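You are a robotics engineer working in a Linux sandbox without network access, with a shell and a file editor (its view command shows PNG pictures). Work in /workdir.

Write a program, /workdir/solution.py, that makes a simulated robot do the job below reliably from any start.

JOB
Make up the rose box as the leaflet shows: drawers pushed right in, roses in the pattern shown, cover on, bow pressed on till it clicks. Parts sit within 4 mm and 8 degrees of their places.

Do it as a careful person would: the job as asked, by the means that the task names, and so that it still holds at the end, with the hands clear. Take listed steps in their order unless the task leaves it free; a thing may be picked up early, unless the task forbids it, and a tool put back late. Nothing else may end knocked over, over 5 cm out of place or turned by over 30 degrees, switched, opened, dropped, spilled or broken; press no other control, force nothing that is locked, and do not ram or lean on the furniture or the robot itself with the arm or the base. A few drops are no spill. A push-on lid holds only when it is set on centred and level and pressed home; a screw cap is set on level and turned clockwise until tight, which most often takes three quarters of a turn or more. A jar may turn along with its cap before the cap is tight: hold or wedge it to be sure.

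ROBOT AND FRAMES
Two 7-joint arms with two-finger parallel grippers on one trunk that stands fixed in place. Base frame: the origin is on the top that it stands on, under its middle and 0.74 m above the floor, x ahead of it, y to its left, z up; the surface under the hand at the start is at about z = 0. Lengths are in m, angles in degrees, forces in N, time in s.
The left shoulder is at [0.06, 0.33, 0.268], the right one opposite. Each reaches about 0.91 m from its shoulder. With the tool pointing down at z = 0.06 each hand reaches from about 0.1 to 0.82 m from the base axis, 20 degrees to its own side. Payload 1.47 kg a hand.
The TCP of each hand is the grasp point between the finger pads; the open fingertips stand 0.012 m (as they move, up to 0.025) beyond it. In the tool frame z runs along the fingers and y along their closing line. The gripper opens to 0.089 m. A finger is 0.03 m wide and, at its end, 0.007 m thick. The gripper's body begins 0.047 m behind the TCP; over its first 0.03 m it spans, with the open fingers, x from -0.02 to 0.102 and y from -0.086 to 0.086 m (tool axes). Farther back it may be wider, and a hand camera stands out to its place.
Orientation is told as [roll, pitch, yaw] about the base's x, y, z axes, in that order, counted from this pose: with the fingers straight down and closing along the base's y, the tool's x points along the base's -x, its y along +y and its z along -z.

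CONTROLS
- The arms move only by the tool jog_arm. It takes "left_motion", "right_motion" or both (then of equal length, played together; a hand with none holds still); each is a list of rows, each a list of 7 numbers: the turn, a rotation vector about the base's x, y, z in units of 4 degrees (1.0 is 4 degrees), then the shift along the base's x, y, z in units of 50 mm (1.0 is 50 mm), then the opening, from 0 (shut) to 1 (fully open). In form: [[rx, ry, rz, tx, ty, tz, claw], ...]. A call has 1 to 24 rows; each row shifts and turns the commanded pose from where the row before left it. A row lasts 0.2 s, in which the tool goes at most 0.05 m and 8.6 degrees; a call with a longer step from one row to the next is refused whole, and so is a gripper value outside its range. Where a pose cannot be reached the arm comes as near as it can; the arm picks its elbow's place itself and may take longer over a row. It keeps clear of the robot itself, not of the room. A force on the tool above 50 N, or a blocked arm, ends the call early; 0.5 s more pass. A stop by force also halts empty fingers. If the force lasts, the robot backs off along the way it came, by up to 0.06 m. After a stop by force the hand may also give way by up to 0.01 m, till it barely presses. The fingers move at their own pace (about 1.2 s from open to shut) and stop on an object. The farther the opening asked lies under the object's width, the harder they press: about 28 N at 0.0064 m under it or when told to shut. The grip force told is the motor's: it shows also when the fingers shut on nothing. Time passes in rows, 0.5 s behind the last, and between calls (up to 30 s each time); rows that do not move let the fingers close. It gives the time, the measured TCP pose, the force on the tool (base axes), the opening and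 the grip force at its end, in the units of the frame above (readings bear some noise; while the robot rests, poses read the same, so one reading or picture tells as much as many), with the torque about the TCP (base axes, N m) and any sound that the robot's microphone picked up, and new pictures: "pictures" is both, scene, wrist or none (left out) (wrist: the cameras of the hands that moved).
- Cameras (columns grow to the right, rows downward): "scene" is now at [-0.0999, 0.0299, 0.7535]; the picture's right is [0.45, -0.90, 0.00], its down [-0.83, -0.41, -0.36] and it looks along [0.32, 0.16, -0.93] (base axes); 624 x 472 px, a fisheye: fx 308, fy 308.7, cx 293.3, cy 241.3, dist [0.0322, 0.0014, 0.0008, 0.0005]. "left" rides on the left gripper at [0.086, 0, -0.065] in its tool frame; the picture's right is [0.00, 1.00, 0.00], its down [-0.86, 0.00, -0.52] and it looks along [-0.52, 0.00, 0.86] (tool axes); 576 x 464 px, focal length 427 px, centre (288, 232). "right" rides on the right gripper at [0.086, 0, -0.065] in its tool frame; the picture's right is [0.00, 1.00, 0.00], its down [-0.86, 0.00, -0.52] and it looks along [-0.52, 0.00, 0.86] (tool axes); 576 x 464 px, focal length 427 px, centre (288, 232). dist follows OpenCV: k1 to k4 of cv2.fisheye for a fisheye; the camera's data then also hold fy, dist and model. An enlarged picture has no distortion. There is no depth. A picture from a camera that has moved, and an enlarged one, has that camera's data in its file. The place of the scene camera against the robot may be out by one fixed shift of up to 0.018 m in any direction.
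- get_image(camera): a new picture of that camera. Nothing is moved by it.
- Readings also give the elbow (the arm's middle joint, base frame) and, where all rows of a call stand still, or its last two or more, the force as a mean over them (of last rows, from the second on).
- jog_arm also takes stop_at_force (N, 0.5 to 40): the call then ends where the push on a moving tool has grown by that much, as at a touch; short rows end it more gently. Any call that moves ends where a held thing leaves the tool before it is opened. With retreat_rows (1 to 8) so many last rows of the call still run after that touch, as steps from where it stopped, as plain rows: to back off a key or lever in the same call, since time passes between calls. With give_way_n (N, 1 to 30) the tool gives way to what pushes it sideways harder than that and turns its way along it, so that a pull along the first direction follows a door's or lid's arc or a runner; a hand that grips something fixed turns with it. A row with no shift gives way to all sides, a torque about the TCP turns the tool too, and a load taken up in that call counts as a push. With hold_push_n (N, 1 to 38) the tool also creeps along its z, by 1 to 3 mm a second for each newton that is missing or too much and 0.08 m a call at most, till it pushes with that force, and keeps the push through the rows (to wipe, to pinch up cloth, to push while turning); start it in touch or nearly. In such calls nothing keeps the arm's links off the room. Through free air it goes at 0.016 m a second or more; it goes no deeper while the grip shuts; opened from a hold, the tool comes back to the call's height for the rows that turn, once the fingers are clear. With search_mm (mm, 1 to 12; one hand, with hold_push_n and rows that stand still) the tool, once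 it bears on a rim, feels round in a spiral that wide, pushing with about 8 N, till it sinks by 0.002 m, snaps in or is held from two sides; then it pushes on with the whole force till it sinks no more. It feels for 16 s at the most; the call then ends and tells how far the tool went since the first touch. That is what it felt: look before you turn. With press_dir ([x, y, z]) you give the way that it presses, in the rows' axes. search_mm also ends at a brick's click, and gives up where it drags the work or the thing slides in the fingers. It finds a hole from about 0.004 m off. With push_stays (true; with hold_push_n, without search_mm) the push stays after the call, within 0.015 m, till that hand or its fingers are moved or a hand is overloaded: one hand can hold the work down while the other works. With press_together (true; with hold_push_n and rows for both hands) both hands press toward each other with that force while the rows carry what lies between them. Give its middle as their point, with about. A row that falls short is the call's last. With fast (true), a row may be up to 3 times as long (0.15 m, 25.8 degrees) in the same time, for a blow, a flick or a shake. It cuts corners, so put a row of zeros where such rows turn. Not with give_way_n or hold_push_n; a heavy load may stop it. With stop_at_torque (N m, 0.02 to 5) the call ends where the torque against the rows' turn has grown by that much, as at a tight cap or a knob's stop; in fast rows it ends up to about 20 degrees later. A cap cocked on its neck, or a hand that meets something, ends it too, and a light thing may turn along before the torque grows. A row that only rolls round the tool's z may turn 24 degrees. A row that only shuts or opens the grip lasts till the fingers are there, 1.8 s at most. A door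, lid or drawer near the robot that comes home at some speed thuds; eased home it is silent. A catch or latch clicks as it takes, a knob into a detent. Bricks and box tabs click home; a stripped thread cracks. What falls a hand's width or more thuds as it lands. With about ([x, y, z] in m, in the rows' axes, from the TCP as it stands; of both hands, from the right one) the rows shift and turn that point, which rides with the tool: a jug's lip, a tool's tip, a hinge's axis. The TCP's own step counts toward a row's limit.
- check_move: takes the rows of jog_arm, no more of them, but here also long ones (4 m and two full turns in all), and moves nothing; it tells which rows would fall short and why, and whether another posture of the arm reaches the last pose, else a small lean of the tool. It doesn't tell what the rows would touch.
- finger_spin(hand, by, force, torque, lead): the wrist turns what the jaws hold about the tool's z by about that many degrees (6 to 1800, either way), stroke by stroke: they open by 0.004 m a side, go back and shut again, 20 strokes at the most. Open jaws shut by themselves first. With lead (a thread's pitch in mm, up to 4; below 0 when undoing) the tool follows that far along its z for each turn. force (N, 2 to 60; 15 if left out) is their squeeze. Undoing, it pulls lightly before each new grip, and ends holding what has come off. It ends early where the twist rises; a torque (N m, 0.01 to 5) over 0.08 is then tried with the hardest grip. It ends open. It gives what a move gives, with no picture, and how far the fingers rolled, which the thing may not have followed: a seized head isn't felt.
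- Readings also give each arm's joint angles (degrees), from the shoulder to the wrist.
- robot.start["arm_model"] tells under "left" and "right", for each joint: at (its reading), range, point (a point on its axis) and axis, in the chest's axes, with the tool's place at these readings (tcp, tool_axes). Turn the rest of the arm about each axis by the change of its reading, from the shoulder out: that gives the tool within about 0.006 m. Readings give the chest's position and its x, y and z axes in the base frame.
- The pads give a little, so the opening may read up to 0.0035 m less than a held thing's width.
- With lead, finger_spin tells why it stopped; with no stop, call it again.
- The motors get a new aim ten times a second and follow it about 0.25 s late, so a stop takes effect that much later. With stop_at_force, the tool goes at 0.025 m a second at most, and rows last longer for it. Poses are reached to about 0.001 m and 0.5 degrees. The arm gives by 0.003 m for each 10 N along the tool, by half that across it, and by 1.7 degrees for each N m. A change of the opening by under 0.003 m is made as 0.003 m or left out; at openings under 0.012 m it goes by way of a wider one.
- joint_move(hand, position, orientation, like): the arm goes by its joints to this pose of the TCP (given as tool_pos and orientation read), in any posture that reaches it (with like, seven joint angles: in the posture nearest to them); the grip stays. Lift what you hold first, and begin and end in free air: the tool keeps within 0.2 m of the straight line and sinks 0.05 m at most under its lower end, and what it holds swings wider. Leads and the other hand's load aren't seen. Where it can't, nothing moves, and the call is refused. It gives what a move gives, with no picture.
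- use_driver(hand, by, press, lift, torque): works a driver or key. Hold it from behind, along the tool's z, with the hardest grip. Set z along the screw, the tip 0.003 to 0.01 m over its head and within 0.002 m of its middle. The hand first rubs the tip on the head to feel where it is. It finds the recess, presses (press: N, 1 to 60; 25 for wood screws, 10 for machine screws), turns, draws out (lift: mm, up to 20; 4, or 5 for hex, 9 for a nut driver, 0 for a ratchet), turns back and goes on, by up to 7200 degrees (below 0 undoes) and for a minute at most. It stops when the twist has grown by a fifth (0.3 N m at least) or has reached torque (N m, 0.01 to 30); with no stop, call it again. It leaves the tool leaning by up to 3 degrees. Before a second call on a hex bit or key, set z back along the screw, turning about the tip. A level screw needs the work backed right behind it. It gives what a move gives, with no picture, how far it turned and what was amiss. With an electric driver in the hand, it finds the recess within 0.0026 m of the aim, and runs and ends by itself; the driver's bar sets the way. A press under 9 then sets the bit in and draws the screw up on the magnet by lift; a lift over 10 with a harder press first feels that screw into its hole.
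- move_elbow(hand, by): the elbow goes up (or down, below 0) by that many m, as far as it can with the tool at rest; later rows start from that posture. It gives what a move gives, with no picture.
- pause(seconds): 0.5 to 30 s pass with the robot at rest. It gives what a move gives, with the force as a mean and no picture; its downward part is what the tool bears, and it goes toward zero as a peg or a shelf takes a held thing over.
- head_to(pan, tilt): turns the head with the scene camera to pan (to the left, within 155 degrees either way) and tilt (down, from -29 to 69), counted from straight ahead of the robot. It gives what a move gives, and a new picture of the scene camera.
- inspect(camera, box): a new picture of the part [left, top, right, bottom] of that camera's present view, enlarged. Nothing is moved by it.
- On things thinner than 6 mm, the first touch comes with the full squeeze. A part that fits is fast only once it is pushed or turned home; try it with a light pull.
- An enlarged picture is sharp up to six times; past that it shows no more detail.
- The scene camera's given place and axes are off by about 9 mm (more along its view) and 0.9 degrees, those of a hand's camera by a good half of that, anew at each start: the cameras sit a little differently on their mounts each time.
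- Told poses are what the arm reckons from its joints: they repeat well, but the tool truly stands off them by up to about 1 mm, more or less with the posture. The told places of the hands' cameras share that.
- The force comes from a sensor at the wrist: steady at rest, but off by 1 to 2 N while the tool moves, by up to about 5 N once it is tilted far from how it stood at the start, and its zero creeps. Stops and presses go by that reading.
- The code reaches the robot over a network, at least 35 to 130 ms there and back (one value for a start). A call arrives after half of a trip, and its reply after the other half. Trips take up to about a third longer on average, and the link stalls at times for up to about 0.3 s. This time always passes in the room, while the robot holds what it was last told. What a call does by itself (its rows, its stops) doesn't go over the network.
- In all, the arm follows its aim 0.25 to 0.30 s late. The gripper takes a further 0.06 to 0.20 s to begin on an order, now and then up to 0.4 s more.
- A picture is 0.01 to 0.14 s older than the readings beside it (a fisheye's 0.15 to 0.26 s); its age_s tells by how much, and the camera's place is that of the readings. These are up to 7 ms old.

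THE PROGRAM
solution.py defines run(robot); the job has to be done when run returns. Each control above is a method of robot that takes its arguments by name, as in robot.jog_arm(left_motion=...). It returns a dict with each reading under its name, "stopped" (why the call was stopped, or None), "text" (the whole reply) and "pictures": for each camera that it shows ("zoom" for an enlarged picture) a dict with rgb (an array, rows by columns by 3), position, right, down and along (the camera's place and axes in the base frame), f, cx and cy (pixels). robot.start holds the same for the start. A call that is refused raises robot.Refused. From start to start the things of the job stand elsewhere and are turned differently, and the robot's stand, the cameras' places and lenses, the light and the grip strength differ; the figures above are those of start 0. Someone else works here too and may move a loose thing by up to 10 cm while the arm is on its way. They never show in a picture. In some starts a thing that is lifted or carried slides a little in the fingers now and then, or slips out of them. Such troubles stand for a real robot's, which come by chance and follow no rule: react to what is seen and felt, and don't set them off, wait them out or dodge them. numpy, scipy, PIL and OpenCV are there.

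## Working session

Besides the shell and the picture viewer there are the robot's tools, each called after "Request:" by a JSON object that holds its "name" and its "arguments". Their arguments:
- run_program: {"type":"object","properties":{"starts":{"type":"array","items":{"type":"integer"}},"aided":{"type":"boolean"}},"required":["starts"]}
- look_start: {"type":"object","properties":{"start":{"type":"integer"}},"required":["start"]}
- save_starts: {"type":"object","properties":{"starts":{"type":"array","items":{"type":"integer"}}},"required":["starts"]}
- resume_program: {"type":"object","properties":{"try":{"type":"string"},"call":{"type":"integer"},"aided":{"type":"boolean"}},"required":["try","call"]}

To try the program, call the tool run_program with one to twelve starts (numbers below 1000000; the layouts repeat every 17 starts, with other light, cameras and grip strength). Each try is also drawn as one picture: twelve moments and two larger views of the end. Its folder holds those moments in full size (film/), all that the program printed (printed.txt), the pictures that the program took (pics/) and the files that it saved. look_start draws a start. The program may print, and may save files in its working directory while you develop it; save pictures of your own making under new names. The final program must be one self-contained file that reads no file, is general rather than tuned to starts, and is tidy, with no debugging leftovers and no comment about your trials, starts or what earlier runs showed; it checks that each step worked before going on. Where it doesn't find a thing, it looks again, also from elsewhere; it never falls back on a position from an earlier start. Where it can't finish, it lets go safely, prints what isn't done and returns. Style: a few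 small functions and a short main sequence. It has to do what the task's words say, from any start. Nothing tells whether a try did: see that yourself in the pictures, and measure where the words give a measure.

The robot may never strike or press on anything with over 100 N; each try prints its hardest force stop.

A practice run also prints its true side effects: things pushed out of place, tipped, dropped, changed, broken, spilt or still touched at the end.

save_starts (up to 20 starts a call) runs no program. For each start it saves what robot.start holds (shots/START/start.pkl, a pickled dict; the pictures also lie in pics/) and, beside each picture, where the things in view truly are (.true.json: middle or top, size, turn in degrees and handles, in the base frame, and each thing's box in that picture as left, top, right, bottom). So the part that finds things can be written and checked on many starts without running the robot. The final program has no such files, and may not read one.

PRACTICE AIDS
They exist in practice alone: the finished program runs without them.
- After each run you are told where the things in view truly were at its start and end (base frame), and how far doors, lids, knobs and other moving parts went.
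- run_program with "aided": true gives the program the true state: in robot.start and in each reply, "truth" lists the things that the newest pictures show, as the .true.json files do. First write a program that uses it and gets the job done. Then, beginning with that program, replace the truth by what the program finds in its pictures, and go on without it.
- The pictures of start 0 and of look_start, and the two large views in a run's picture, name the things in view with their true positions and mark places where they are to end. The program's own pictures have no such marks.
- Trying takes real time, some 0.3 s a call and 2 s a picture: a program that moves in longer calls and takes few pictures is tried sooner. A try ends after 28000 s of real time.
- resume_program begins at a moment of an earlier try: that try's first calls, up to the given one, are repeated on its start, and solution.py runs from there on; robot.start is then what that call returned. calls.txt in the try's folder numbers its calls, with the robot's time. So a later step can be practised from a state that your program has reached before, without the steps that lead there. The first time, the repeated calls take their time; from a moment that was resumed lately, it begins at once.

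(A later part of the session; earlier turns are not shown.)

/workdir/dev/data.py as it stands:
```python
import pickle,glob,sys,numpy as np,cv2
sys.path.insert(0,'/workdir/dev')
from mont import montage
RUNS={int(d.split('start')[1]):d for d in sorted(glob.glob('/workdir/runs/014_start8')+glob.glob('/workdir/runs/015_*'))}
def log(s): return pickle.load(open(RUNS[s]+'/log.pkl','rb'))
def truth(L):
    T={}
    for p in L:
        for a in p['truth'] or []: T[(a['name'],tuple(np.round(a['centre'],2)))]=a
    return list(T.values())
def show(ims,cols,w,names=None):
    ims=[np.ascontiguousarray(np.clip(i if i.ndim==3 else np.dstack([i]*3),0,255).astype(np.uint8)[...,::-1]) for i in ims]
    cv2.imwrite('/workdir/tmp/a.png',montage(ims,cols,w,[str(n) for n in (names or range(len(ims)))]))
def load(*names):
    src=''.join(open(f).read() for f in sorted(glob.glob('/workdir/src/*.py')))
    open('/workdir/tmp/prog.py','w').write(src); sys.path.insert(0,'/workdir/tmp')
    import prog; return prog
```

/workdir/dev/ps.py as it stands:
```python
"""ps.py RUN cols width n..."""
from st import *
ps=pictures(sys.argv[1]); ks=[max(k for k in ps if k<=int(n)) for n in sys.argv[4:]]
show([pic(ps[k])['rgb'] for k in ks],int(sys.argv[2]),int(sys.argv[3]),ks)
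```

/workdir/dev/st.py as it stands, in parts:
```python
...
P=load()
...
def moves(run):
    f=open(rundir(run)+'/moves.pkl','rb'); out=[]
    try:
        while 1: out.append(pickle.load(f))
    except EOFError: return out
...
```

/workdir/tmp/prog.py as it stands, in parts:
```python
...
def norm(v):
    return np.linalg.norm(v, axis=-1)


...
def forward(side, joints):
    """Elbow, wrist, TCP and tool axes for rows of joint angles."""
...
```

```bash
cd /workdir && cat src/50_fitting.py src/60_room.py src/90_main.py
```

```text
# ---------------------------------------------------------------- fitting the parts

LANE, LET_GO = 0.107, 0.041  # how far out of its seat a drawer is set down, and let go


def seat_moves(arm, held, seat):
    """Moves that show the box to the hand's camera and then bring the held part to its seat."""
    box, moves = arm.table.box, []
    part, out = box.seat(seat), -box.axes[:, 1]
    for pos, axes in tool_poses(held, part):
        upright = tool_axes(heading(-axes[:, 0]))
        if part.kind == "drawer":
            sighting = aimed(upright, box.place([SEATS[seat][1][0], 0, FOAM_Z]), 0.3, 20)
            way = [pos + LANE * out + 0.08 * UP, pos + LANE * out, pos + LET_GO * out]
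        elif part.is_rose:
            sighting, way = aimed(upright, box.place(HOLES[seat]), 0.21, 18), [pos + 0.04 * UP, pos]
        elif part.kind == "cover":
            sighting, way = aimed(axes, box.place([0, 0, FOAM_Z]), 0.3, 20), [pos + 0.07 * UP, pos]
        else:
            sighting, way = aimed(upright, part.pos + 0.02 * UP, 0.2, 14), [pos + 0.04 * UP, pos]
        if lean(axes) < 47:
            moves.append(Move(arm, [sighting] + [(place, axes) for place in way], 0,
                              0.042 if part.is_rose else GRIPS[part.kind].wide, held))
    return moves


def look_at_box(table, arms, yaws=range(0, 360, 30)):
    return track_box(table, look(look_moves(arms, table.box.place([0, 0, FOAM_Z]), 0.25, yaws=yaws)))[0]


def check_box(arm, view):
    """The box as it is known, if a picture that is half hidden by a large part shows it still there."""
    box = arm.table.box
    seen = refine([view], Thing("veiled box", box.pos, box.axes) if arm.held.kind == "cover" else box, 0.12)
    off = norm(seen.place(HOLES) - box.place(HOLES)).mean()
    _say('check_box', round(off, 4), round(seen.score, 2))
    if off > (0.01 if arm.held.kind == "cover" else 0.006):
        arm.table.update(box, replace(box, pos=seen.pos, axes=seen.axes))
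        raise Trouble("the box is not where it was")
    return box


def note_drawer(table, arms, seat, knob):
    """Looks at the box, and notes by how much a drawer whose knob ends at a point stands out of its seat."""
    box = look_at_box(table, arms)
    across, along, _ = box.seat(seat).local(knob) + [0, DRAWER_HALF[1] + KNOB, 0]
    _say('drawer out', round(-along, 4), round(across, 4))
    box.ajar[seat] = -along
    if abs(across) > 0.015 or -along > 0.09:
        box.filled.remove(seat)
        del box.ajar[seat]
        raise Trouble("a drawer has missed its slot")


def fit_drawer(arm, seat, axes):
    """Slides the held drawer half way into its slot."""
    box = check_box(arm, arm.view())
    home, axes = tool_pose(arm.held, box.seat(seat))
    out = -box.axes[:, 1]
    arm.go(home + LANE * out + 0.08 * UP, axes)
    arm.feel(home + LANE * out - 0.012 * UP, axes)
    home = at_height(home, arm.pos[2] + 0.004) if abs(arm.pos[2] + 0.004 - home[2]) < 0.007 else None
    if home is None:
        raise Trouble("the drawer does not come down on the table")
    arm.go(home + LANE * out, axes)
    if arm.feel(home + LET_GO * out, axes, force=8):
        arm.feel(home + LANE * out, axes, force=8)
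        raise Trouble("the drawer jams")
    box.filled.add(seat)
    box.ajar[seat] = LET_GO
    drawer = arm.release(0.067)
    arm.go(arm.pos + 0.11 * UP, step=0.015)
    arm.set_gap(FULL_GAP)
    note_drawer(arm.table, [arm], seat, drawer.place([0, -DRAWER_HALF[1] - KNOB, 0]))


def push_moves(arms, box, seat):
    """Moves that bring shut fingers down behind the knob of a drawer and push it home."""
    out = -box.axes[:, 1]
    end = at_height(box.seat(seat).place([0, -DRAWER_HALF[1] - KNOB - FINGER_HALF, 0]), 0.012)
    start = end + (box.ajar[seat] + 0.012) * out
    for arm, side, nod in product(arms, (90, -90), (0, 12, -12, 24, -24)):
        axes = tool_axes(box.yaw + side, nod)
        yield Move(arm, [(tip - 0.022 * axes[:, 2], axes) for tip in (start + 0.12 * UP, start, end)], 0.05 * abs(nod), 0)


def push_drawer(table, arms, seat):
    """Pushes a drawer by its knob until the box slides along with it."""
    for attempt in range(3):
        move = begin(push_moves(arms, table.box, seat))
        if not move:
            raise Trouble("there is no way to push a drawer in")
        arm, out, (above, axes), (start, _), (end, _) = move.arm, -table.box.axes[:, 1], *move.poses
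        arm.set_gap(0)
        arm.go(start + 0.075 * UP, axes)
        if arm.feel(start, axes):
            raise Trouble("something stands behind a drawer")
        arm.feel(end - 0.006 * out, axes, force=10, step=0.004)
        knob = arm.pos + 0.022 * axes[:, 2] - FINGER_HALF * out
        arm.go(arm.pos + 0.015 * out, step=0.01)
        arm.go(at_height(arm.pos, above[2]))
        arm.set_gap(FULL_GAP)
        note_drawer(table, [arm], seat, knob)
        if table.box.ajar[seat] < 0.0025 + 0.0005 * attempt:
            del table.box.ajar[seat]
            return
    raise Trouble("a drawer does not go right in")


def aim_rose(arm, tip, axes):
    """Notes where the held rose's stem ends, and gives the tool's axes, near these, that stand it upright."""
    stem = unit(arm.held.pos - tip)
    arm.held = replace(arm.held, pos=tip + HEAD_TO_TIP * stem,
                       axes=Rotation.align_vectors(stem, arm.held.axes[:, 2])[0].as_matrix() @ arm.held.axes)
    spin = Rotation.align_vectors(UP, axes @ stem)[0].as_rotvec()
    return Rotation.from_rotvec(spin * ramp(np.degrees(norm(spin)), 3, 8)).as_matrix() @ axes


def plant_rose(arm, seat, axes):
    """Sticks the held rose into its hole; where its stem meets the foam, the height tells how to aim better."""
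    table, sighting = arm.table, (arm.pos, arm.axes)
    view = arm.view()
    known = table.box
    box, holes = track_box(table, view)
    if norm(box.pos - known.pos) > 0.015:
        raise Trouble("the box has been moved")
    hole = at_height(holes.get(seat, box.place(HOLES[seat])), FOAM_Z)
    seen = find_stem_tip(view, arm.load)
    tip = (seen - arm.pos) @ arm.axes if seen is not None else arm.held.place([0, 0, -HEAD_TO_TIP])
    _say('tip', (tip * 1000).round(1), (arm.held.place([0, 0, -HEAD_TO_TIP]) * 1000).round(1), seen is not None, seat in holes, len(holes), _held(arm))
    axes = aim_rose(arm, tip, axes)
    for offset in ((0, 0), (0, 0), (-3, 0), (3, 0), (0, 3), (0, -3)):
        above = hole - axes @ (tip + np.r_[offset, 0] / 1000)
        arm.go(above + 0.012 * UP, axes)
        arm.feel(above - (STEM + 0.004) * UP, axes)
        depth = above[2] - arm.pos[2]
        _say('depth', round(depth, 4), arm.readings[arm.side + '_ft_force'])
        if depth > 0.015:
            break
        ray = tip - CAMERA_PLACE
        tip = tip + ray * np.clip(depth - 0.001, -0.01, 0.01) / (axes @ ray)[2]
        arm.go(arm.pos + (0.01 + max(depth, 0)) * UP)
    else:
        raise Trouble("a rose does not find its hole")
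    box.filled.add(seat)
    arm.release(0.042)
    arm.go(arm.pos + 0.04 * UP, step=0.01)
    arm.go(*sighting)
    foam = arm.view().sample("foam", square(box.seat(seat).pos, 5, 0.002)).mean()
    _say('planted', round(foam, 2))
    if foam > 0.4:
        box.filled.remove(seat)
        raise Trouble("a rose does not stand in its hole")


def nest_cover(arm, goal, corner):
    """Lowers one corner of the held cover beside the foam, draws it against the foam, and lets the rest down."""
    signs = np.r_[corner, 0]
    point = signs * np.r_[FOAM_HALF, 0]

    def pose(out, height, tilt):
        axes = goal.axes @ turn("XY", -3.2 * tilt * signs[1], 2.5 * tilt * signs[0])
        place = goal.place(point + out * signs) + height * UP - axes @ point
        return tool_pose(arm.held, replace(goal, pos=place, axes=axes))

    for step in ((0.003, 0.014, 1), (0.003, 0.002, 1), (-0.004, 0.002, 1), (-0.003, 0.003, 0), (-0.003, -0.005, 0)):
        touched = arm.feel(*pose(*step), force=5, step=0.004)
        _say('nest', step, touched, (arm.pos - pose(*step)[0]).round(4))
    return goal.moved(-0.003 * goal.axes @ signs)


def put_cover(arm, seat, axes):
    """Puts the held cover on, and feels with the open fingers whether its top is as low as it should be."""
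    view, grip = arm.view(), GRIPS["cover"]
    box = check_box(arm, view)
    guesses = [arm.load.turned(angle).moved(-sag * UP)
               for angle, sag in product(np.arange(-10, 10.1, 0.5), (-0.0015, 0, 0.0015, 0.003, 0.0045, 0.006))]
    seen = search([View(arm.camera, view.picture)], guesses, 0.001, 0.0012)[0]
    _say('cover in hand', _err(seen), _err(arm.load), _held(arm))
    if seen.score > 0.06:
        arm.held = seen.seen_from(arm.pos, arm.axes)
    goal = max((box.seat(seat), box.seat(seat).turned(180)), key=lambda goal: goal.axes[:, 0] @ arm.load.axes[:, 0])
    arm.go(*tool_pose(arm.held, goal.moved(0.06 * UP)))
    for corner in ((1, 1), (-1, -1), (1, -1)):
        goal = nest_cover(arm, goal, corner)
        cover = arm.release(grip.wide)
        arm.feel(arm.pos - 0.016 * UP, force=5)
        top = arm.lowest()
        _say('cover top', round(top, 4))
        if top < goal.pos[2] + COVER_Z + 0.002:
            arm.table.update(box, box.moved(goal.pos - box.seat(seat).pos)).filled.add(seat)
            return arm.go(arm.pos + 0.09 * UP, step=0.015)
        arm.go(arm.pos + 0.004 * UP)
        arm.set_gap(grip.tight)
        arm.held = replace(cover, pos=at_height(cover.pos, top - COVER_Z)).seen_from(arm.pos, arm.axes)
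        arm.feel(arm.pos + 0.015 * UP, force=10)
    raise Trouble("the cover does not go down")


def press_home(arm, **options):
    """Presses down harder and harder; tells whether something clicked."""
    for force in (20, 30, 38):
        arm.jog(rows=8, hold_push_n=force, press_dir=[0, 0, -1], **options)
        _say('press', force, arm.pos, arm.readings[arm.side + '_ft_force'])
        if "snap" in arm.readings["text"] or "click" in arm.readings["text"]:
            return True
    return False


def put_bow(arm, seat, axes):
    """Feels the held bow onto the cover's peg and presses it till it clicks, with the shut fingers if need be."""
    box = arm.table.box
    peg = refine([arm.view()], Thing("peg", box.seat(COVER).pos), 0.02)
    shift = peg.pos - box.seat(COVER).pos
    _say('peg', shift.round(4), peg.score, _held(arm))
    if peg.score < 0.3 or norm(shift) > 0.01:
        raise Trouble("the box is not where it was")
    pos = box.seat(seat).pos + shift / 2 - axes @ arm.held.pos
    arm.go(pos + 0.03 * UP, axes)
    arm.feel(pos - 0.004 * UP, axes)
    _say('bow', (arm.pos - pos).round(4), arm.readings[arm.side + '_ft_force'])
    clicked = press_home(arm, search_mm=6)
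    _say('bow', (arm.pos - pos).round(4), arm.readings[arm.side + '_ft_force'])
    if not clicked and arm.pos[2] > pos[2] + 0.01:
        raise Trouble("the bow does not find its peg")
    bow = arm.release(GRIPS["bow"].wide)
    arm.go(arm.pos + 0.04 * UP, step=0.015)
    if not clicked:
        arm.set_gap(0)
        arm.go(at_height(bow.pos, arm.pos[2]), tool_axes(heading(-axes[:, 0])))
        clicked = arm.feel(arm.pos - 0.04 * UP) and press_home(arm)
    if not clicked:
        raise Trouble("the bow does not click")
    box.filled.add(seat)
    arm.go(arm.pos + 0.05 * UP, step=0.015)


FITTERS = {"drawer": fit_drawer, "cover": put_cover, "bow": put_bow, **dict.fromkeys(COLOURS, plant_rose)}


# ---------------------------------------------------------------- room for the drawers

def lanes(box):
    """The room that the drawers need in front of the empty slots."""
    return [Thing("lane", box.place([SEATS[seat][1][0], -BOX_HALF[1] - 0.064, 0]), box.axes)
            for seat in box.open_seats(STAGES["drawers"])]


def drag_moves(arms, box, shift):
    """Moves that set open fingers on the foam and slide the box along the table."""
    top = box.place([0, 0, FOAM_Z + finger_reach(FULL_GAP)])
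    return [Move(arm, [(place, tool_axes(yaw)) for place in (top + 0.09 * UP, top, top + shift)])
            for arm, yaw in product(arms, range(0, 360, 30))]


def drag_box(table, arms, goal):
    """Slides the box to a place."""
    for _ in range(3):
        box = look_at_box(table, arms)
        shift = goal - box.pos
        move = norm(shift) > 0.008 and begin(drag_moves(arms, box, shift), [box])
        if not move:
            return
        arm, (top, axes) = move.arm, move.poses[1]
        arm.set_gap(FULL_GAP)
        arm.go(top + 0.02 * UP, axes)
        if not arm.feel(top - 0.008 * UP) or arm.pos[2] > top[2] + 0.008:
            raise Trouble("the fingers miss the top of the box")
        arm.jog(rows=4, hold_push_n=10)
        arm.jog(arm.pos + shift * (1 + 0.004 / norm(shift)), step=0.006, hold_push_n=10)
        table.update(box, box.moved(shift))
        arm.go(at_height(arm.pos, top[2] + 0.09))


def clearings(table):
    """Shifts of the box, each with a cost and with the loose things that are then in the way; the cheapest first."""
    box, shifts = table.box, lattice((0.18, 0.18), 0.015)
    front = placed(np.vstack([lane.balls() for lane in lanes(box)]), shifts, np.eye(3))
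    body = placed(box.balls()[::2], shifts[:, None] * np.linspace(0.25, 1, 4)[:, None], np.eye(3))
    body, moved = body.reshape(len(shifts), -1, 4), norm(shifts) > 0.001
    costs = 12 * norm(shifts) + 1.0 * moved
    loose = [thing for thing in table.things if thing.kind in NAMES and table.floor(thing.pos) != RACK_Z]
    for balls, counts in ((front, True), (body, moved)):
        costs += np.where(counts & (table.free_room(balls, loose + [box]) < 0.002), np.inf, 0)
    blocks = np.zeros((len(shifts), len(loose)), bool)
    for i, thing in enumerate(loose):
        near = clearance(np.r_[thing.balls()], box.solids()).min()
        blocks[:, i] = moved & (clearance(body, thing.solids()).min(1) < min(0.015, near))
        blocks[:, i] |= (thing.kind != "drawer") & (clearance(front, thing.solids()).min(1) < 0.012)
        costs += blocks[:, i] * {"cover": 3.0, "drawer": 1.5, "bow": 1.5}.get(thing.kind, 2.0)
    for i in np.argsort(costs)[:np.isfinite(costs).sum()]:
        yield costs[i], shifts[i], [thing for thing, blocking in zip(loose, blocks[i]) if blocking]


def drawer_cost(arm, shift, blockers):
    """What it costs an arm to fit the drawers once the box is shifted and some things are out of the way."""
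    table, box = arm.table, arm.table.box
    drawers, moves = table.all("drawer"), []
    if norm(shift) > 0.001:
        moves.append(best_move(drag_moves([arm], box, shift), blockers + [box]))
    shifted = table.update(box, box.moved(shift))
    for seat in box.open_seats(STAGES["drawers"]):
        options = [replace(move, cost=cost) for cost, held in holds(Thing("drawer", MIDDLE))
                   for move in seat_moves(arm, held, seat)]
        moves.append(all(moves) and best_move(options, blockers + drawers))
    table.update(shifted, box)
    far = sum(norm((drawer.pos - SHOULDER[arm.side])[:2]) > 0.72 for drawer in drawers)
    return sum(move.cost - 1 for move in moves) + 2 * far if all(moves) else np.inf


def make_room(bench):
    """Shifts the box, and takes things out of the way, so that the drawers can go in."""
    table, best, tried = bench.table, None, []
    table.reserved = []
    for cost, shift, blockers in clearings(table):
        if len(tried) > 30 or (best and best[0] < cost + 1):
            break
        if all(norm(shift - other) > 0.025 for other in tried):
            tried.append(shift)
            for arm in bench.free_arms:
                total = cost + drawer_cost(arm, shift, blockers)
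                best = (total, shift, blockers, arm) if total < (best[0] if best else np.inf) else best
    if not best:
        raise Trouble("there is no room for the drawers to go in")
    _, shift, blockers, worker = best
    _say('room', round(best[0], 1), shift.round(3), _fmt(blockers), worker.side, len(tried))
    box = table.box
    table.reserved = [box.moved(share * shift) for share in (0, 0.5, 1)] + lanes(box.moved(shift))
    for thing in sorted(blockers, key=lambda thing: thing.kind not in ("drawer", "bow")):
        lifting = worker.other in bench.free_arms and good_plan(plans([worker.other], thing, [thing], put_moves))
        if thing.is_rose and lifting or not set_aside(bench, thing, bench.free_arms):
            if not (lifting and take(lifting)):
                raise Trouble(f"the {NAMES[thing.kind]} can't be got out of the way")
    if norm(shift) > 0.001:
        bench.box_place = box.pos if bench.box_place is None else bench.box_place
        drag_box(table, [worker], box.pos + shift)


def restore_room(bench):
    """Slides the box back to where it stood, if the way is free."""
    table = bench.table
    table.reserved = []
    if bench.box_place is not None:
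        shift = bench.box_place - table.box.pos
        way = placed(table.box.balls(), shift * np.linspace(0.25, 1, 4)[:, None], np.eye(3))
        free = np.cumprod(clearance(way, table.solids([table.box])).min(1) > 0.002).sum() / 4
        if free * norm(shift) > 0.025:
            drag_box(table, bench.free_arms, table.box.pos + free * shift)
        bench.box_place = None


# ---------------------------------------------------------------- the job

def seats_for(thing, seats):
    return [seat for seat in seats if SEATS[seat][0] == thing.kind]


def fit(arm, seats):
    """Fits the part that an arm holds into one of the seats; tells if the arm could get there."""
    for seat in seats_for(arm.held, seats):
        move = begin(seat_moves(arm, arm.held, seat))
        if move:
            FITTERS[arm.held.kind](arm, seat, move.poses[-1][1])
            return True
    return False


def fetch(bench, seats):
    """Takes a part for one of the seats, the most awkward first, or else moves one to a better place."""
    table = bench.table
    parts = [thing for thing in table.things if seats_for(thing, seats)]
    parts.sort(key=lambda part: (part.tilt < 10, table.floor(part.pos) == RACK_Z, norm(part.pos - table.box.pos)))
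    if not parts:
        raise Trouble(f"no {NAMES[SEATS[seats[0]][0]]} is to be seen")
    for part in parts:
        plan = good_plan(plans(bench.free_arms, part, seats_for(part, seats), seat_moves))
        if plan and plan.cost > 7 and set_aside(bench, part, bench.free_arms, plan.cost):
            return
        if plan:
            _say('plan', _err(part), plan.arm.side, plan.goal, round(plan.cost, 1), round(lean(plan.held.axes * -1)))
            if part.kind in ("drawer", "cover"):
                look_at_box(table, [plan.arm])
            if take(plan) and not fit(plan.arm, [plan.goal]):
                unload(plan.arm)
            return
    if not any(set_aside(bench, part, bench.free_arms) for part in parts):
        raise Trouble(f"the {NAMES[parts[0].kind]} is out of reach")


def complete(bench, seats):
    """Fills the seats of one stage."""
    for _ in range(3 * len(seats) + 2):
        for seat in list(bench.table.box.ajar):
            push_drawer(bench.table, bench.free_arms, seat)
        empty = bench.table.box.open_seats(seats)
        if not empty:
            return
        holding = [arm for arm in bench.arms if arm.held]
        if not any(fit(arm, empty) for arm in holding):
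            for arm in holding:
                if seats_for(arm.held, empty) or not bench.table.reserved:
                    unload(arm)
            fetch(bench, empty)
    raise Trouble("a part does not go to its seat")


def assemble(bench):
    if not bench.free_arms:
        unload(min(bench.arms, key=lambda arm: (arm.held.kind == "cover", arm.held.is_rose)))
    survey(bench)
    if lanes(bench.table.box):
        make_room(bench)
    complete(bench, STAGES["drawers"])
    restore_room(bench)
    for seats in STAGES.values():
        complete(bench, seats)


def back_off(bench):
    for arm in bench.arms:
        arm.rise(0.2)
        if not arm.held:
            arm.set_gap(FULL_GAP)


def leave(bench):
    """Puts down what the hands still hold, and takes them out of the way."""
    for step in [back_off] + [lambda _, arm=arm: arm.held and unload(arm) for arm in bench.arms] + [Bench.rest]:
        try:
            step(bench)
        except Trouble as trouble:
            print(f"While leaving: {trouble}.")


def run(robot):
    bench, setbacks = Bench(robot), Counter()
    while len(bench.filled) < len(SEATS) and setbacks[len(bench.filled)] < 5:
        try:
            back_off(bench)
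            assemble(bench)
        except Trouble as trouble:
            print(f"Looking again: {trouble}.")
            setbacks[len(bench.filled)] += 1
            bench.table.failed += [bench.table.move] if bench.table.move else []
    leave(bench)
    undone = [name for name, seats in STAGES.items() if not bench.filled.issuperset(seats)]
    print(f"Not done: {', '.join(undone)}." if undone else "The rose box is made up.")
```

```bash
cd /workdir && cat dev/build.py dev/harness.py dev/st.py dev/lg.sh dev/mv.py dev/sub.py dev/pl.py
```

```text
"""build.py [--final] [--resume pkl] [--only code] [--trace a,b]"""
import argparse,glob
p=argparse.ArgumentParser(); p.add_argument('--final',action='store_true'); p.add_argument('--resume',default=''); p.add_argument('--only',default=''); p.add_argument('--trace',default=''); p.add_argument('--abort',action='store_true')
a=p.parse_args()
src=''.join(open(f).read() for f in sorted(glob.glob('/workdir/src/*.py')))
if not a.final:
    import os
    if a.only.endswith('.py'): a.only=open(a.only).read()
    src+=f"\n_RESUME={(os.path.abspath(a.resume) if a.resume else '')!r}; _ONLY={a.only!r}; _ABORT={a.abort}; _TRACE={[t for t in a.trace.split(',') if t]!r}\n"+open('/workdir/dev/harness.py').read()
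open('/workdir/solution.py','w').write(src); compile(src,'solution.py','exec'); print(len(src.split('\n')),'lines')


# ================================================================ dev harness
import pickle as _pk, time as _time, os as _os, traceback as _tb
class _Proxy:
    def __init__(s, robot): s._r=robot; s.n=0; s.start=robot.start; s.Refused=robot.Refused; s.truth={}; s.t=0; s.texts=[]; s._note(robot.start)
    def _note(s,r):
        s.last=r.get('truth') or getattr(s,'__dict__').get('last',[])
        for a in r.get('truth') or []:
            s.truth={k:v for k,v in s.truth.items() if not (v['name']==a['name'] and (a['name'] not in('soap rose','soap drawer') or norm(np.subtract(v['centre'],a['centre']))<0.02))}
            s.truth[id(a)]=a
        s.t=r.get('time',s.t)
    def __getattr__(s,name):
        f=getattr(s._r,name)
        def g(**k):
            s.n+=1
            try: r=f(**k)
            except s.Refused as e: _say('REFUSED',name,k.get('hand'),np.round(k.get('position',0),2),np.round(k.get('like',0)),str(e)[:60]); raise
            if r.get('pictures') and name in('get_image','inspect','head_to'): open('shots.txt','a').write(f'{s.n} ')
            s._note(r); side=k.get('hand') or ('left' if 'left_motion' in k else 'right' if 'right_motion' in k else None)
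            if side:
                _pk.dump(dict(n=s.n,name=name,side=side,k=k,r={a:b for a,b in r.items() if a not in('pictures','text','truth')}),_MOVES); _MOVES.flush()
            for l in r['text'].split('\n'):
                if l.startswith(('left_','right_','chest','head','time','stops so far','hardest press')) or 'changed by as much' in l or 'picture' in l or not l.strip() or l.startswith('taken') or 'of its own' in l or 'joints allow' in l: continue
                _say('   text:',l[:160],loud='leant' in l or 'limit' in l)
            if _ABORT and ('leant' in r['text'] or 'blocked' in r['text']): raise SystemExit
            return r
        return g
_R=None; _T0=_time.time()
_LOG=open('log.txt','w'); _MOVES=open('moves.pkl','wb')
def _say(*a,loud=False):
    print(f'[{_R.n} {_R.t:.0f}s]',*a,file=_LOG,flush=True)
    if loud: print(f'[{_R.n}]',*a,flush=True)
_NAME={'box':'rose box','drawer':'soap drawer','cover':'clear cover','bow':'dotted bow','rack':'rose carrier'}
def _err(t):
    s=f'{t.kind}({t.pos[0]:.3f},{t.pos[1]:.3f},{t.pos[2]:.3f} y{t.yaw:.0f}'+(f' t{t.tilt:.0f}' if t.tilt>1 else '')+f' s{t.score:.2f})'
    c=[a for a in _R.truth.values() if _NAME.get(t.kind,'soap rose' if t.is_rose else '')==a['name']]
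    if not c: return s
    pos=t.place([0,-0.0065,0]) if t.kind=='drawer' else t.place([0,0,-0.0148]) if t.is_rose else t.pos
    a=min(c,key=lambda a:norm(a['centre'][:2]-pos[:2])); d=(pos[:2]-a['centre'][:2])*1000
    y='' if t.kind=='bow' else f" t{a['tilt']}" if t.is_rose else f" {wrap(t.yaw-a['yaw'],180 if t.kind in('cover','rack') else 360):.1f}"
    return s+f'<{d[0]:.1f},{d[1]:.1f}{y}>'
def _held(arm):
    t=arm.load; c=[a for a in _R.last if _NAME.get(t.kind,'soap rose')==a['name']]
    if not c: return ''
    a=min(c,key=lambda a:norm(a['centre']-t.pos)); return f"true {(1000*(a['centre']-arm.pos)@arm.axes).round(1)} t{a.get('tilt')} dyaw {wrap(a['yaw']-t.yaw,180):.1f}"
def _fmt(a):
    if isinstance(a,Thing): return _err(a)
    if isinstance(a,Arm): return a.side
    if isinstance(a,Move): return f'Move({a.arm.side} c{a.cost:.1f} {a.poses[-1][0].round(3)} lean{np.degrees(np.arccos(-a.poses[-1][1][2,2])):.0f})'
    if isinstance(a,(list,tuple)): return '['+' '.join(_fmt(b) for b in a)+']'
    if isinstance(a,np.ndarray): return str(a.round(4))
    if isinstance(a,float): return f'{a:.4f}'
    if isinstance(a,dict): return '{%d}'%len(a)
    if isinstance(a,(int,str,bool,type(None))): return str(a)
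    return ''
def _trace(name):
    if name not in globals(): return
    f=globals()[name]
    def g(*a,**k):
        r=f(*a,**k); _say(name,*[_fmt(b) for b in a if not isinstance(b,(list,Table))],'->',_fmt(r)); return r
    globals()[name]=g
_ti=Trouble.__init__
def _tinit(s,*a):
    _ti(s,*a); _say('TROUBLE',*a,'|',' < '.join(f'{f.name}:{f.lineno}' for f in _tb.extract_stack()[-2:-6:-1] if f.name!='g'))
Trouble.__init__=_tinit
def _save(bench,tag):
    r=bench.robot; rd=bench.arms[0].readings; rd.pop('pictures',None)
    for o in (bench,*bench.arms): o.robot=None
    _pk.dump(_plain(bench),open(f'state_{r.n}_{tag}.pkl','wb'))
    for o in (bench,*bench.arms): o.robot=r
import sys as _sys, types as _ty
def _plain(b):
    m=_sys.modules.setdefault('prog',_ty.ModuleType('prog'))
    for c in (Bench,Table,Arm,Camera,Thing,Block,Move): c.__module__='prog'; setattr(m,c.__name__,c)
    return b
def _drawers():
    b=[a for a in _R.last if a['name']=='rose box']
    if b:
        B=Thing('box',np.array(b[0]['centre']),turn('Z',b[0]['yaw'])); d=[B.local(np.array(a['centre'])) for a in _R.last if a['name']=='soap drawer']
        d=[round(float(1000*(p[1]+0.0375)),1) for p in d if abs(p[0])<0.06 and abs(p[1])<0.07]
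        if d: _say('drawers at',d)
def _checkpoint(name):
    if name not in globals(): return
    f=globals()[name]
    def g(bench,*a,**k):
        _say(f'== {name}',*[_fmt(b) for b in a],f'real {_time.time()-_T0:.0f} cpu {_time.process_time():.0f}'); _save(bench,name); _drawers(); return f(bench,*a,**k)
    globals()[name]=g
_survey=survey
def survey(bench):
    _save(bench,'survey'); _survey(bench); t=bench.table
    _say('surveyed walls',[round(float(abs(w.centre).max()-2),2) for w in t.walls],'missing',{k:n-len(t.all(k)) for k,n in wanted(bench).items() if n!=len(t.all(k))},f'real {_time.time()-_T0:.0f}s')
    open('surveys.txt','a').write(' '.join(_err(x) for x in t.things)+'\n'); _save(bench,'surveyed')
for _n in _TRACE: _trace(_n)
for _n in ('fetch','make_room','restore_room'): _checkpoint(_n)
_run=run if 'run' in globals() else None
def run(robot):
    global _R, Bench, survey
    _R=_Proxy(robot)
    if _RESUME:
        _plain(None); b=_pk.load(open(_RESUME,'rb')); _R.n=int(_RESUME.split('state_')[1].split('_')[0])
        for o in (b,*b.arms): o.robot=_R
        for w in b.table.walls[:0]: pass
        b.arms[0].readings.update({k:v for k,v in robot.start.items() if k!='pictures'})
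        init=Bench.__init__; Bench.__init__=lambda s,r: s.__dict__.update(b.__dict__)
        real=survey
        def survey(bench):
            global survey
            survey=real
            if 'survey.pkl' in _RESUME: real(bench)
    if _ONLY: exec(_ONLY,{**globals(),'bench':Bench(_R)})
    else:
        try: _run(_R)
        except SystemExit: pass
    _say(f'END real {_time.time()-_T0:.0f}s cpu {_time.process_time():.0f}s',loud=True)
import sys,pickle,json,glob,numpy as np,cv2
sys.path.insert(0,'/workdir/dev')
from data import load,show
P=load()
P._say=print; P._fmt=lambda l:[t.kind for t in l]; P._err=lambda t:t.kind
def state(f):
    b=pickle.load(open(f,'rb'))
    for k,v in dict(move=None,failed=[]).items(): b.table.__dict__.setdefault(k,v)
    for t in b.table.things+b.table.reserved+[a.held for a in b.arms if a.held]: t.__dict__.setdefault('ajar',{})
    return b
def plot(b,extra=(),scale=1):
    t=b.table; g=t.grid
    im=np.full(g.shape,255,np.uint8); im[~t.known]=(190,190,190); im[t.clutter]=(0,0,0)
    col={'box':(0,150,0),'drawer':(255,0,255),'cover':(0,150,255),'bow':(220,200,0),'rack':(140,80,0),'red':(255,0,0),'white':(100,200,200),'purple':(120,0,200),'leaflet':(255,150,150),'lane':(0,255,0)}
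    for w in t.walls+P.STAND: im[w.distance(g+[0,0,0.02])<0]=(120,120,120)
    for th in list(t.things)+list(extra):
        for z in (0.01,0.05,0.1)[:3 if th.kind=='leaflet' else 2]:
            im[P.clearance(np.insert(g+[0,0,z],3,0.003,-1),th.solids())<0]=col[th.kind]
    return im[75:240][::-1,::-1]
def pic(path):
    d=json.load(open(path[:-4]+'.json')); d['rgb']=cv2.imread(path)[...,::-1].copy(); return d
import re
def rundir(run): return glob.glob(f'/workdir/runs/{run}*')[0]
def official(run,n):
    """number in calls.txt of harness call n"""
    return n-sum(int(m.group(1))<=n for m in re.finditer(r'\[(\d+) \d+s\] REFUSED',open(rundir(run)+'/log.txt').read()))
def pictures(run):
    """{harness call: file}"""
    d=rundir(run); log=open(d+'/log.txt').read()
    ref={int(m.group(1)) for m in re.finditer(r'\[(\d+) \d+s\] REFUSED',log)}
    fs=[f for f in sorted(glob.glob(d+'/pics/*.png'),key=lambda f:int(f.split('/')[-1].split('_')[0])) if not f.split('/')[-1].startswith('000')]
    if glob.glob(d+'/shots.txt'): return dict(zip(map(int,open(d+'/shots.txt').read().split()),fs[-len(open(d+'/shots.txt').read().split()):]))
    out={}; n=0
    for l in open(d+'/calls.txt').read().strip().split('\n'):
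        n+=1
        while n in ref: n+=1
        if l.split()[-1] in('get_image','inspect','head_to'): out[n]=fs[len(out)]
    return out
def last_state(run,n):
    fs=[f for f in glob.glob(rundir(run)+'/state_*.pkl') if int(f.split('state_')[1].split('_')[0])<=n]
    return state(max(fs,key=lambda f:(int(f.split('state_')[1].split('_')[0]),'fetch' in f,'surveyed' in f)))
def moves(run):
    f=open(rundir(run)+'/moves.pkl','rb'); out=[]
    try:
        while 1: out.append(pickle.load(f))
    except EOFError: return out
def view_at(run,n):
    """bench state and masked view of the newest picture at harness call n"""
    ps=pictures(run); k=max(k for k in ps if k<=n); b=last_state(run,k)
    for m in moves(run):
        if m['n']<=k: b.arms[0].readings.update(m['r'])
    arm=[a for a in b.arms if a.side in ps[k]][0]; v=P.View(arm.camera,pic(ps[k])); P.hide_robot(v,b.arms); return b,arm,v
def overlay(v,things,im=None):
    im=v.picture['rgb'].copy() if im is None else im
    for t in things:
        for ch,pts in t.parts(): cv2.polylines(im,[v.outline(pts)],True,(0,255,0),1)
    return im
if __name__=='__main__':
    bs=[state(f) for f in sys.argv[1:]]
    show([plot(b) for b in bs],min(len(bs),2),600,[f.split('/')[1] for f in sys.argv[1:]])
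#!/bin/bash
# lg.sh RUN from to [pattern to drop]
awk -F'[][ ]' -v a=${2:-0} -v b=${3:-99999} '$2>=a && $2<=b' /workdir/runs/$1*/log.txt | grep -v "${4:-REFUSED\|drawers at\|restore_room\| tip \| depth \| nest }" | cut -c1-175
from st import *
def moves(run):
    f=open(glob.glob(f'/workdir/runs/{run}*')[0]+'/moves.pkl','rb'); out=[]
    try:
        while 1: out.append(pickle.load(f))
    except EOFError: return out
if __name__=='__main__':
    for m in moves(sys.argv[1]):
        if int(sys.argv[2])<=m['n']<=int(sys.argv[3]):
            r=m['r']; s=m['side']; print(m['n'],m['name'][:3],s[0],np.round(r[s+'_tool_pos'],3),np.round(r[s+'_joint angles']).astype(int),'elb',np.round(r[s+'_elbow'],2),*(('like',np.round(m['k']['like']).astype(int)) if 'like' in m['k'] else (np.round(r[s+'_ft_force'],1),r[s+'_finger_gap'])),'STOP' if r['stopped'] else '')
def sub(f,a,b):
    import glob
    f=glob.glob(f'/workdir/src/{f}*')[0] if '/' not in f else f
    s=open(f).read(); assert a in s,(f,a); open(f,'w').write(s.replace(a,b,1))
def cut(f,a,b,new):
    """replace from the start of a up to (not including) b"""
    import glob
    f=glob.glob(f'/workdir/src/{f}*')[0] if '/' not in f else f
    s=open(f).read(); i=s.index(a); j=s.index(b,i+1) if b else len(s); open(f,'w').write(s[:i]+new+s[j:])
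"""pl.py run n: cost of the best plan for each part, and the route to it from rest"""
from st import *
import time
def report(b):
    t=b.table
    for a in b.arms:
        a.choose_home(); j=a.home.postures[0]; pos,ax=[p[0] for p in P.forward(a.side,j)[2:]]
        a.readings.update({a.side+'_joint angles':j,a.side+'_tool_pos':pos,a.side+'_orientation':P.Rotation.from_matrix(ax@P.tool_axes(0)).as_euler('xyz',degrees=True)})
    out=[]
    for th in t.things:
        if th.kind not in P.NAMES: continue
        t0=time.time(); seats=P.seats_for(th,range(16))
        p=P.good_plan(P.plans(b.arms,th,seats[-1:],P.seat_moves))
        if not p: out.append(f'{th.kind}{th.pos[:2].round(2)}t{th.tilt:.0f}:NONE {time.time()-t0:.0f}s'); continue
        m=P.best_move(P.take_moves(p.arm,p.held,th),[th]); w=p.arm.route(m.postures,[])
        if p.cost>3 or len(w)!=1 or time.time()-t0>3: out.append(f'{th.kind}{th.pos[:2].round(2)}t{th.tilt:.0f}:{p.arm.side[0]}{p.cost:.1f}/{len(w)} {time.time()-t0:.0f}s')
    print(' | '.join(out))
if __name__=='__main__':
    for a in sys.argv[1:]:
        run,n=a.split(':'); print(run,end=' '); report(last_state(run,int(n)))
```

```bash
cd /workdir && dev/lg.sh 028_start9 236 301; python3 dev/mv.py 028_start9 290 301; dev/lg.sh 028_start5 0 999 | grep -B4 -A2 "held up"
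```

```text
[244 418s] planted 0.0
[244 418s] == fetch [1] real 337 cpu 43
[244 418s] plan white(0.248,0.153,0.053 y0 s0.80)<0.1,-0.0 t0> left 1 1.6 180
[249 423s] hover white(0.249,0.151,0.053 y0 s0.78)<0.7,-2.1 t0> [0.0004 0.0011 0.    ] 0.68
[251 427s] TROUBLE the fingers met something above a white rose | take:1396 < fetch:1849 < complete:1869
[301 500s]    text: the right wrist leant on something, up to 26 N
[301 500s]    text: stopped (right hand): the force on the tool passed its limit at 63 N (the readings are from after the stop) (hand on the robot's body); the commanded pose 
[301 500s] END real 399s cpu 52s
291 joi r [ 0.264 -0.686  0.41 ] [ -27  -13  -28   99   -6   93 -130] elb [ 0.03 -0.34  0.56] like [ -29  -13  -26   99   -5   93 -130] 
295 joi r [ 0.316 -0.322  0.611] [  8 -35 -17  89  21 107 -95] elb [-0.07 -0.36  0.54] like [  6 -35 -16  89  22 107 -96] 
296 joi r [-0.131 -0.072  0.712] [ 55 -38  53  67 -22 101  33] elb [-0.06 -0.43  0.52] like [ 28 -57  35  68  14  99  11] 
301 joi r [ 0.012 -0.014  0.538] [ 51 -34  35  92   1 103  59] elb [-0.04 -0.41  0.53] like [ -6 -38  88  96  17  82  80] STOP
```

```bash
cd /workdir && cat > dev/j1.py <<'E'
from st import *
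import os
rows=[]
for d in sorted(glob.glob('/workdir/runs/02[2-8]*')):
    if not os.path.exists(d+'/moves.pkl'): continue
    last={}
    for m in moves(os.path.basename(d)):
        s=m['side']; q=np.array(m['r'][s+'_joint angles'])
        if m['name']=='jog_arm' and s in last and not m['r']['stopped']:
            if abs(q-last[s]).max()>1: rows.append((s,last[s],q,os.path.basename(d),m['n']))
        for t in('left','right'):
            if t+'_joint angles' in m['r']: last[t]=np.array(m['r'][t+'_joint angles'])
pickle.dump(rows,open('/workdir/tmp/jogs.pkl','wb')); print(len(rows))
def jac(side,q):
    qs=q+np.r_[np.zeros((1,7)),0.01*np.eye(7)]
    _,_,p,a=P.forward(side,qs)
    w=P.Rotation.from_matrix(a[1:]@a[0].T).as_rotvec()
    return np.c_[(p[1:]-p[0]),w].T/0.01,p[0],a[0]
def follow(side,q,pos,axes,W=np.ones(7),n=6):
    _,p0,a0=jac(side,q); rv=P.Rotation.from_matrix(axes@a0.T).as_rotvec()
    for s in list(np.arange(1,n+1)/n)+[1]:
        J,p,a=jac(side,q); tp=p0+s*(pos-p0); ta=P.Rotation.from_rotvec(s*rv).as_matrix()@a0
        e=np.r_[tp-p,P.Rotation.from_matrix(ta@a.T).as_rotvec()]
        q=q+W*(np.linalg.pinv(J*W)@e)
    return q
if __name__=='__main__':
    E=[]
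    for s,a,b,d,n in rows:
        _,_,p,ax=P.forward(s,b); c=follow(s,a,p[0],ax[0])
        E.append((P.norm(P.forward(s,c)[0][0]-P.forward(s,b)[0][0]),P.norm(P.forward(s,a)[0][0]-P.forward(s,b)[0][0])))
    E=np.array(E); print(np.percentile(E,[50,90,97,99,100],axis=0).T.round(4))
    for i in np.argsort(-E[:,0])[:12]:
        s,a,b,d,n=rows[i]; _,_,p,ax=P.forward(s,b); print(d,n,s[0],E[i].round(3),a.round().astype(int),b.round().astype(int),follow(s,a,p[0],ax[0]).round().astype(int))
E
cd dev && python3 j1.py
```

```text
1008
[[2.000e-04 1.500e-03 3.900e-03 7.000e-03 7.410e-02]
 [2.560e-02 6.070e-02 1.143e-01 1.492e-01 2.392e-01]]
026_start3 203 l [0.074 0.099] [  22  -55   56  166   49   64 -146] [  31  -37   52  170   43   44 -138] [  19  -48   65  168   57   54 -148]
028_start0 116 r [0.068 0.055] [ -8 -64  38 140  34  97  95] [  5 -62  36 176  22  66  92] [ -5 -70  48 175  34  71  82]
027_start3 135 l [0.064 0.089] [ 22 -56  56 166  50  65  49] [ 28 -39  55 170  46  46  55] [ 19 -49  66 168  57  55  47]
026_start2 322 l [0.053 0.085] [ 19 -57  45 171  42  64 -18] [ 28 -42  41 175  37  46 -12] [ 19 -48  53 173  48  53 -19]
028_start9 199 l [0.016 0.049] [  9 -33  60 165  28  70 158] [ 17 -41  47 162  23  83 158] [ 14 -43  50 161  25  84 156]
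028_start9 194 l [0.008 0.012] [  9 -42  52 154  23  88 156] [ 13 -41  53 162  26  80 156] [ 12 -42  54 162  27  81 155]
028_start9 203 l [0.008 0.173] [ 17 -20  45 134  16  61 122] [ 19  17  59 119 -29  82 162] [ 16  18  62 118 -30  83 163]
026_start2 113 l [0.008 0.075] [ 44   2 -16 130   1  48 118] [ 53  16 -18 126   7  40 119] [ 47  15 -12 126   5  39 121]
028_start9 81 r [0.007 0.076] [ 58   1 -34 130   1  48 104] [ 65  15 -34 129  13  39 103] [ 60  14 -30 129  11  39 104]
026_start3 145 r [0.007 0.055] [ 24   4  -1 127   0  49  98] [ 34  14  -4 127   1  39 105] [ 28  14   2 127  -1  39 107]
027_start0 78 r [0.007 0.033] [ 30   7   2 137   0  36 117] [ 36  14  -4 138   2  29 115] [ 30  13   2 138   0  29 117]
027_start1 389 l [0.006 0.035] [ 44   6  24 120  -3  55   9] [ 50  12  17 124  -5  44  10] [ 44  13  23 124  -7  45  12]
```

```bash
cd /workdir && dev/lg.sh 028_start9 251 301 xxx | cut -c1-150; python3 - <<'E'
import sys; sys.path.insert(0,'/workdir/dev')
from st import *
for m in moves('028_start9'):
    if m['n']>250 and m['name']=='joint_move': print(m['n'],m['side'][0],np.round(m['k']['position'],2),np.round(m['k']['like']).astype(int),np.round(m['r'][m['side']+'_joint angles']).astype(int))
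E
grep -n "held up" -B6 runs/028_start5/log.txt | cut -c1-200; cat runs/028_start5/printed.txt | head
```

```text
[251 427s] TROUBLE the fingers met something above a white rose | take:1396 < fetch:1849 < complete:1869
[292 491s] REFUSED joint_move left [-0.    0.16  0.31] [   1.  -84.   25.  142.   37.  138. -156.] it found no way there; nothing moved
[293 491s] REFUSED joint_move left [-0.    0.16  0.31] [   6.  -82.   24.  143.   38.  135. -152.] it found no way there; nothing moved
[294 491s] REFUSED joint_move left [-0.    0.16  0.31] [  -5.  -86.   25.  141.   37.  141. -162.] it found no way there; nothing moved
[297 498s] REFUSED joint_move right [0.   0.16 0.23] [ -6. -56.  85. 104.  36.  79.  72.] it found no way there; nothing moved
[298 498s] REFUSED joint_move right [0.   0.16 0.23] [ -5. -47.  90. 105.  27.  74.  78.] it found no way there; nothing moved
[299 498s] REFUSED joint_move right [0.   0.16 0.23] [ -8. -66.  80. 103.  45.  85.  66.] it found no way there; nothing moved
[300 498s] REFUSED joint_move right [0.   0.16 0.23] [ -6. -36.  96. 106.  16.  71.  86.] it found no way there; nothing moved
[301 500s]    text: the right wrist leant on something, up to 26 N
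[301 500s]    text: stopped (right hand): the force on the tool passed its limit at 63 N (the readings are from after the stop) (hand on the robot's b
[301 500s] END real 399s cpu 52s
254 l [0.47 0.33 0.41] [ -31  -13   26   99    5   93 -140] [ -26  -12   22   99    5   93 -139]
255 r [ 0.27 -0.69  0.41] [   6  -21  -52   98  -16   95 -120] [   6  -21  -51   98  -16   95 -120]
260 l [ 0.29 -0.06  0.26] [  9 -14  35 128  42  62 -96] [ 10 -13  35 128  41  62 -96]
262 l [0.35 0.18 0.25] [ -14  -24   20  136   34   82 -126] [ -14  -24   20  136   34   82 -126]
264 l [ 0.33 -0.27  0.23] [ 47  21  18 100  12  34 -36] [ 47  21  18 100  11  34 -35]
266 l [0.19 0.09 0.18] [  15  -23   28  145   29   81 -152] [  17  -23   26  145   28   81 -151]
268 l [ 0.27 -0.18  0.2 ] [  41   31   22   84   14   82 -122] [  40   32   24   84   13   81 -121]
270 l [ 0.21 -0.21  0.2 ] [ 57  18  20 101  -4  61 -60] [ 59  18  17 101  -3  61 -60]
272 l [0.31 0.32 0.2 ] [-24 -22  32 140  -1  85 154] [-24 -22  32 140  -1  85 154]
274 l [0.31 0.34 0.2 ] [ -8 -48   5 161   5  64  -4] [ -7 -48   5 161   4  64  -3]
276 l [0.46 0.29 0.2 ] [ -5 -29  14 161   8  19   2] [ -4 -29  13 161   6  19   3]
278 l [0.52 0.31 0.2 ] [-63  -4  65 125   3  55  38] [-60  -4  63 125   2  55  39]
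280 l [0.47 0.33 0.41] [ -49  -15   40   99   10   93 -144] [ -44  -15   37   99    9   93 -143]
281 r [ 0.17 -0.59  0.31] [ -10  -36  -47  122  -12  100 -138] [  -9  -36  -48  122  -12  100 -137]
283 r [ 0.49 -0.59  0.31] [ -20   17  -24   83   22   97 -134] [ -20   17  -23   82   22   97 -134]
285 r [ 0.5  -0.28  0.45] [  10   -3  -16   87   23   98 -151] [  -2   -3   -4   87   23   99 -152]
286 r [ 0.04 -0.16  0.23] [  88  -46   -3  152    7   93 -154] [  88  -46   -3  152    7   93 -154]
288 r [ 0.12 -0.19  0.3 ] [  59  -32   -6  136    7  115 -170] [  60  -32   -7  136    7  115 -170]
289 r [ 0.51 -0.06  0.31] [  27   28   -1   64   10  107 -152] [  26   28    1   64    9  107 -152]
291 r [ 0.27 -0.69  0.41] [ -29  -13  -26   99   -5   93 -130] [ -27  -13  -28   99   -6   93 -130]
295 r [ 0.32 -0.32  0.61] [  6 -35 -16  89  22 107 -96] [  8 -35 -17  89  21 107 -95]
296 r [-0.13 -0.07  0.71] [ 28 -57  35  68  14  99  11] [ 55 -38  53  67 -22 101  33]
301 r [0.01 0.16 0.31] [ -6 -38  88  96  17  82  80] [ 51 -34  35  92   1 103  59]
32-[146 240s] check_box 0.0009 0.73
33-[156 260s] drawer out 0.0449 -0.0011
34-[168 286s] drawer out -0.0006 0.0004
35-[168 286s] == restore_room real 238 cpu 35
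36-[168 286s] drawers at [-0.4, 0.4]
37-[180 308s]    text: stopped in row 2 (left hand): the held thing left the tool; the commanded pose is now the measured one
38:[180 308s] TROUBLE the left arm was held up | go:823 < drag_box:1738 < restore_room:1814
Looking again: the left arm was held up.
The rose box is made up.
[504] END real 796s cpu 62s
```

```bash
cd /workdir && python3 - <<'E'
import sys,os; sys.path.insert(0,'/workdir/dev')
from st import *
D=[]
for d in sorted(glob.glob('/workdir/runs/02[2-8]*')):
    if not os.path.exists(d+'/moves.pkl'): continue
    for m in moves(os.path.basename(d)):
        if m['name']=='joint_move' and not m['r']['stopped']:
            q=np.array(m['r'][m['side']+'_joint angles']); l=np.array(m['k']['like'])
            D.append((abs(q-l).max(),os.path.basename(d),m['n'],m['side'][0],l.round().astype(int),q.round().astype(int),np.round(m['k']['position'],2)))
print(len(D),np.percentile([d[0] for d in D],[50,90,95,99]))
for d in sorted(D,key=lambda d:-d[0])[:14]: print(round(d[0]),*d[1:])
E
```

```text
1490 [ 1.1979043   4.55722066  6.45546492 12.91554471]
39 027_start9 64 l [ 104    1  -26  116   23   70 -112] [  65    1   12  116   22   70 -112] [ 0.08 -0.13  0.23]
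36 028_start9 296 r [ 28 -57  35  68  14  99  11] [ 55 -38  53  67 -22 101  33] [-0.13 -0.07  0.71]
20 027_start3 346 r [  8   2  22 129  39  41 -88] [ 28   2   2 129  39  42 -88] [ 0.46 -0.02  0.18]
17 026_start2 485 l [  58    1  -60  101   11   97 -152] [  42    1  -43  101   11   97 -152] [0.46 0.29 0.31]
16 026_start2 154 l [ 30  -1 -18 132  -1  50  12] [ 14  -1  -2 132   0  50  12] [0.48 0.24 0.15]
15 026_start2 662 r [-61  -2  20 109  22  67 -78] [-45  -2   5 109  22  67 -77] [ 0.49 -0.6   0.31]
15 026_start2 659 l [ 56  -2  21 121  25  57 -86] [ 72  -2   6 121  24  57 -85] [ 0.1  -0.15  0.23]
15 027_start0 17 l [  33    3   16  117   30   69 -114] [  18    3   31  117   29   69 -113] [ 0.28 -0.08  0.23]
14 027_start3 518 r [101  -4 -16 109  -7  78 116] [ 86  -4  -2 109  -6  77 115] [0.13 0.11 0.3 ]
14 028_start1 301 l [ 73   2 -13 118   0  60 -92] [ 59   2   1 118   0  60 -92] [ 0.3  -0.08  0.21]
14 027_start1 57 r [  79    4   -2  127   39   48 -100] [ 65   4  12 127  38  47 -99] [0.09 0.16 0.17]
14 027_start3 438 r [101  -4 -16 109  -7  78 116] [ 87  -4  -3 109  -6  78 115] [0.13 0.11 0.3 ]
13 028_start9 140 l [ -5  -3  28 126 -16  81 148] [  8  -3  15 125 -16  82 149] [0.4  0.26 0.2 ]
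13 027_start9 256 l [ 37   2  33 124  -1  54 -50] [ 24   2  46 124  -2  54 -50] [ 0.22 -0.1   0.18]
```

```bash
cd /workdir && python3 dev/mv.py 028_start9 244 253; tail -1 runs/028_start9/surveys.txt | cut -c1-600; python3 dev/ps.py 028_start9 3 400 247 249 261 263 267 269
```

```text
245 joi l [0.248 0.171 0.159] [ 11 -48  29 164  24  63 110] elb [-0.13  0.34  0.5 ] like [ 11 -48  29 163  24  63 110] 
246 jog l [0.248 0.17  0.159] [ 11 -48  29 164  24  63 110] elb [-0.13  0.34  0.5 ] [ 0.  -0.8 -0.1] 0.0888 
248 jog l [0.249 0.15  0.114] [ 12 -39  36 166  28  51 112] elb [-0.09  0.33  0.52] [ 0.2 -0.7  0.5] 0.0888 
250 jog l [0.248 0.15  0.113] [ 12 -39  36 166  28  51 112] elb [-0.09  0.33  0.52] [0.3 0.1 0.3] 0.0476 
251 jog l [0.25  0.152 0.078] [ 11 -31  39 168  30  41 112] elb [-0.06  0.32  0.54] [-0.1 -0.1  0.2] 0.0476 STOP
252 jog l [0.249 0.153 0.201] [ 11 -49  28 156  22  70 112] elb [-0.13  0.34  0.5 ] [-0.5 -0.2  0.1] 0.0476 
253 jog l [0.249 0.152 0.201] [ 10 -48  29 156  22  70 112] elb [-0.13  0.34  0.5 ] [-0.1 -0.8  0.1] 0.0888 
box(0.280,-0.088,0.000 y83 s0.90)<-0.0,-1.6 -0.3> leaflet(0.557,-0.022,0.000 y-4 s0.32) rack(0.334,0.153,0.000 y-90 s0.43) cover(0.335,-0.304,0.000 y-0 s0.58)<0.2,-1.0 -0.2> drawer(0.544,-0.324,0.000 y101 s0.63)<0.2,-1.5 0.6> bow(0.152,0.092,0.000 y0 s0.42)<1.5,-1.0> purple(0.423,0.094,0.053 y0 s0.90)<1.0,-0.5 t0> purple(0.365,0.095,0.053 y0 s0.96)<0.5,-0.3 t0> purple(0.249,0.095,0.053 y0 s0.88)<1.2,-0.4 t0> purple(0.306,0.095,0.053 y0 s0.97)<0.3,-0.0 t0> red(0.379,0.278,0.046 y0 s0.93)<1.2,-1.1 t0> red(0.116,0.206,0.046 y0 s0.99)<0.4,-1.1 t0> red(0.487,0.287,0.046 y0 s0.90)<0.7,0.0 t0> red(0.
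```

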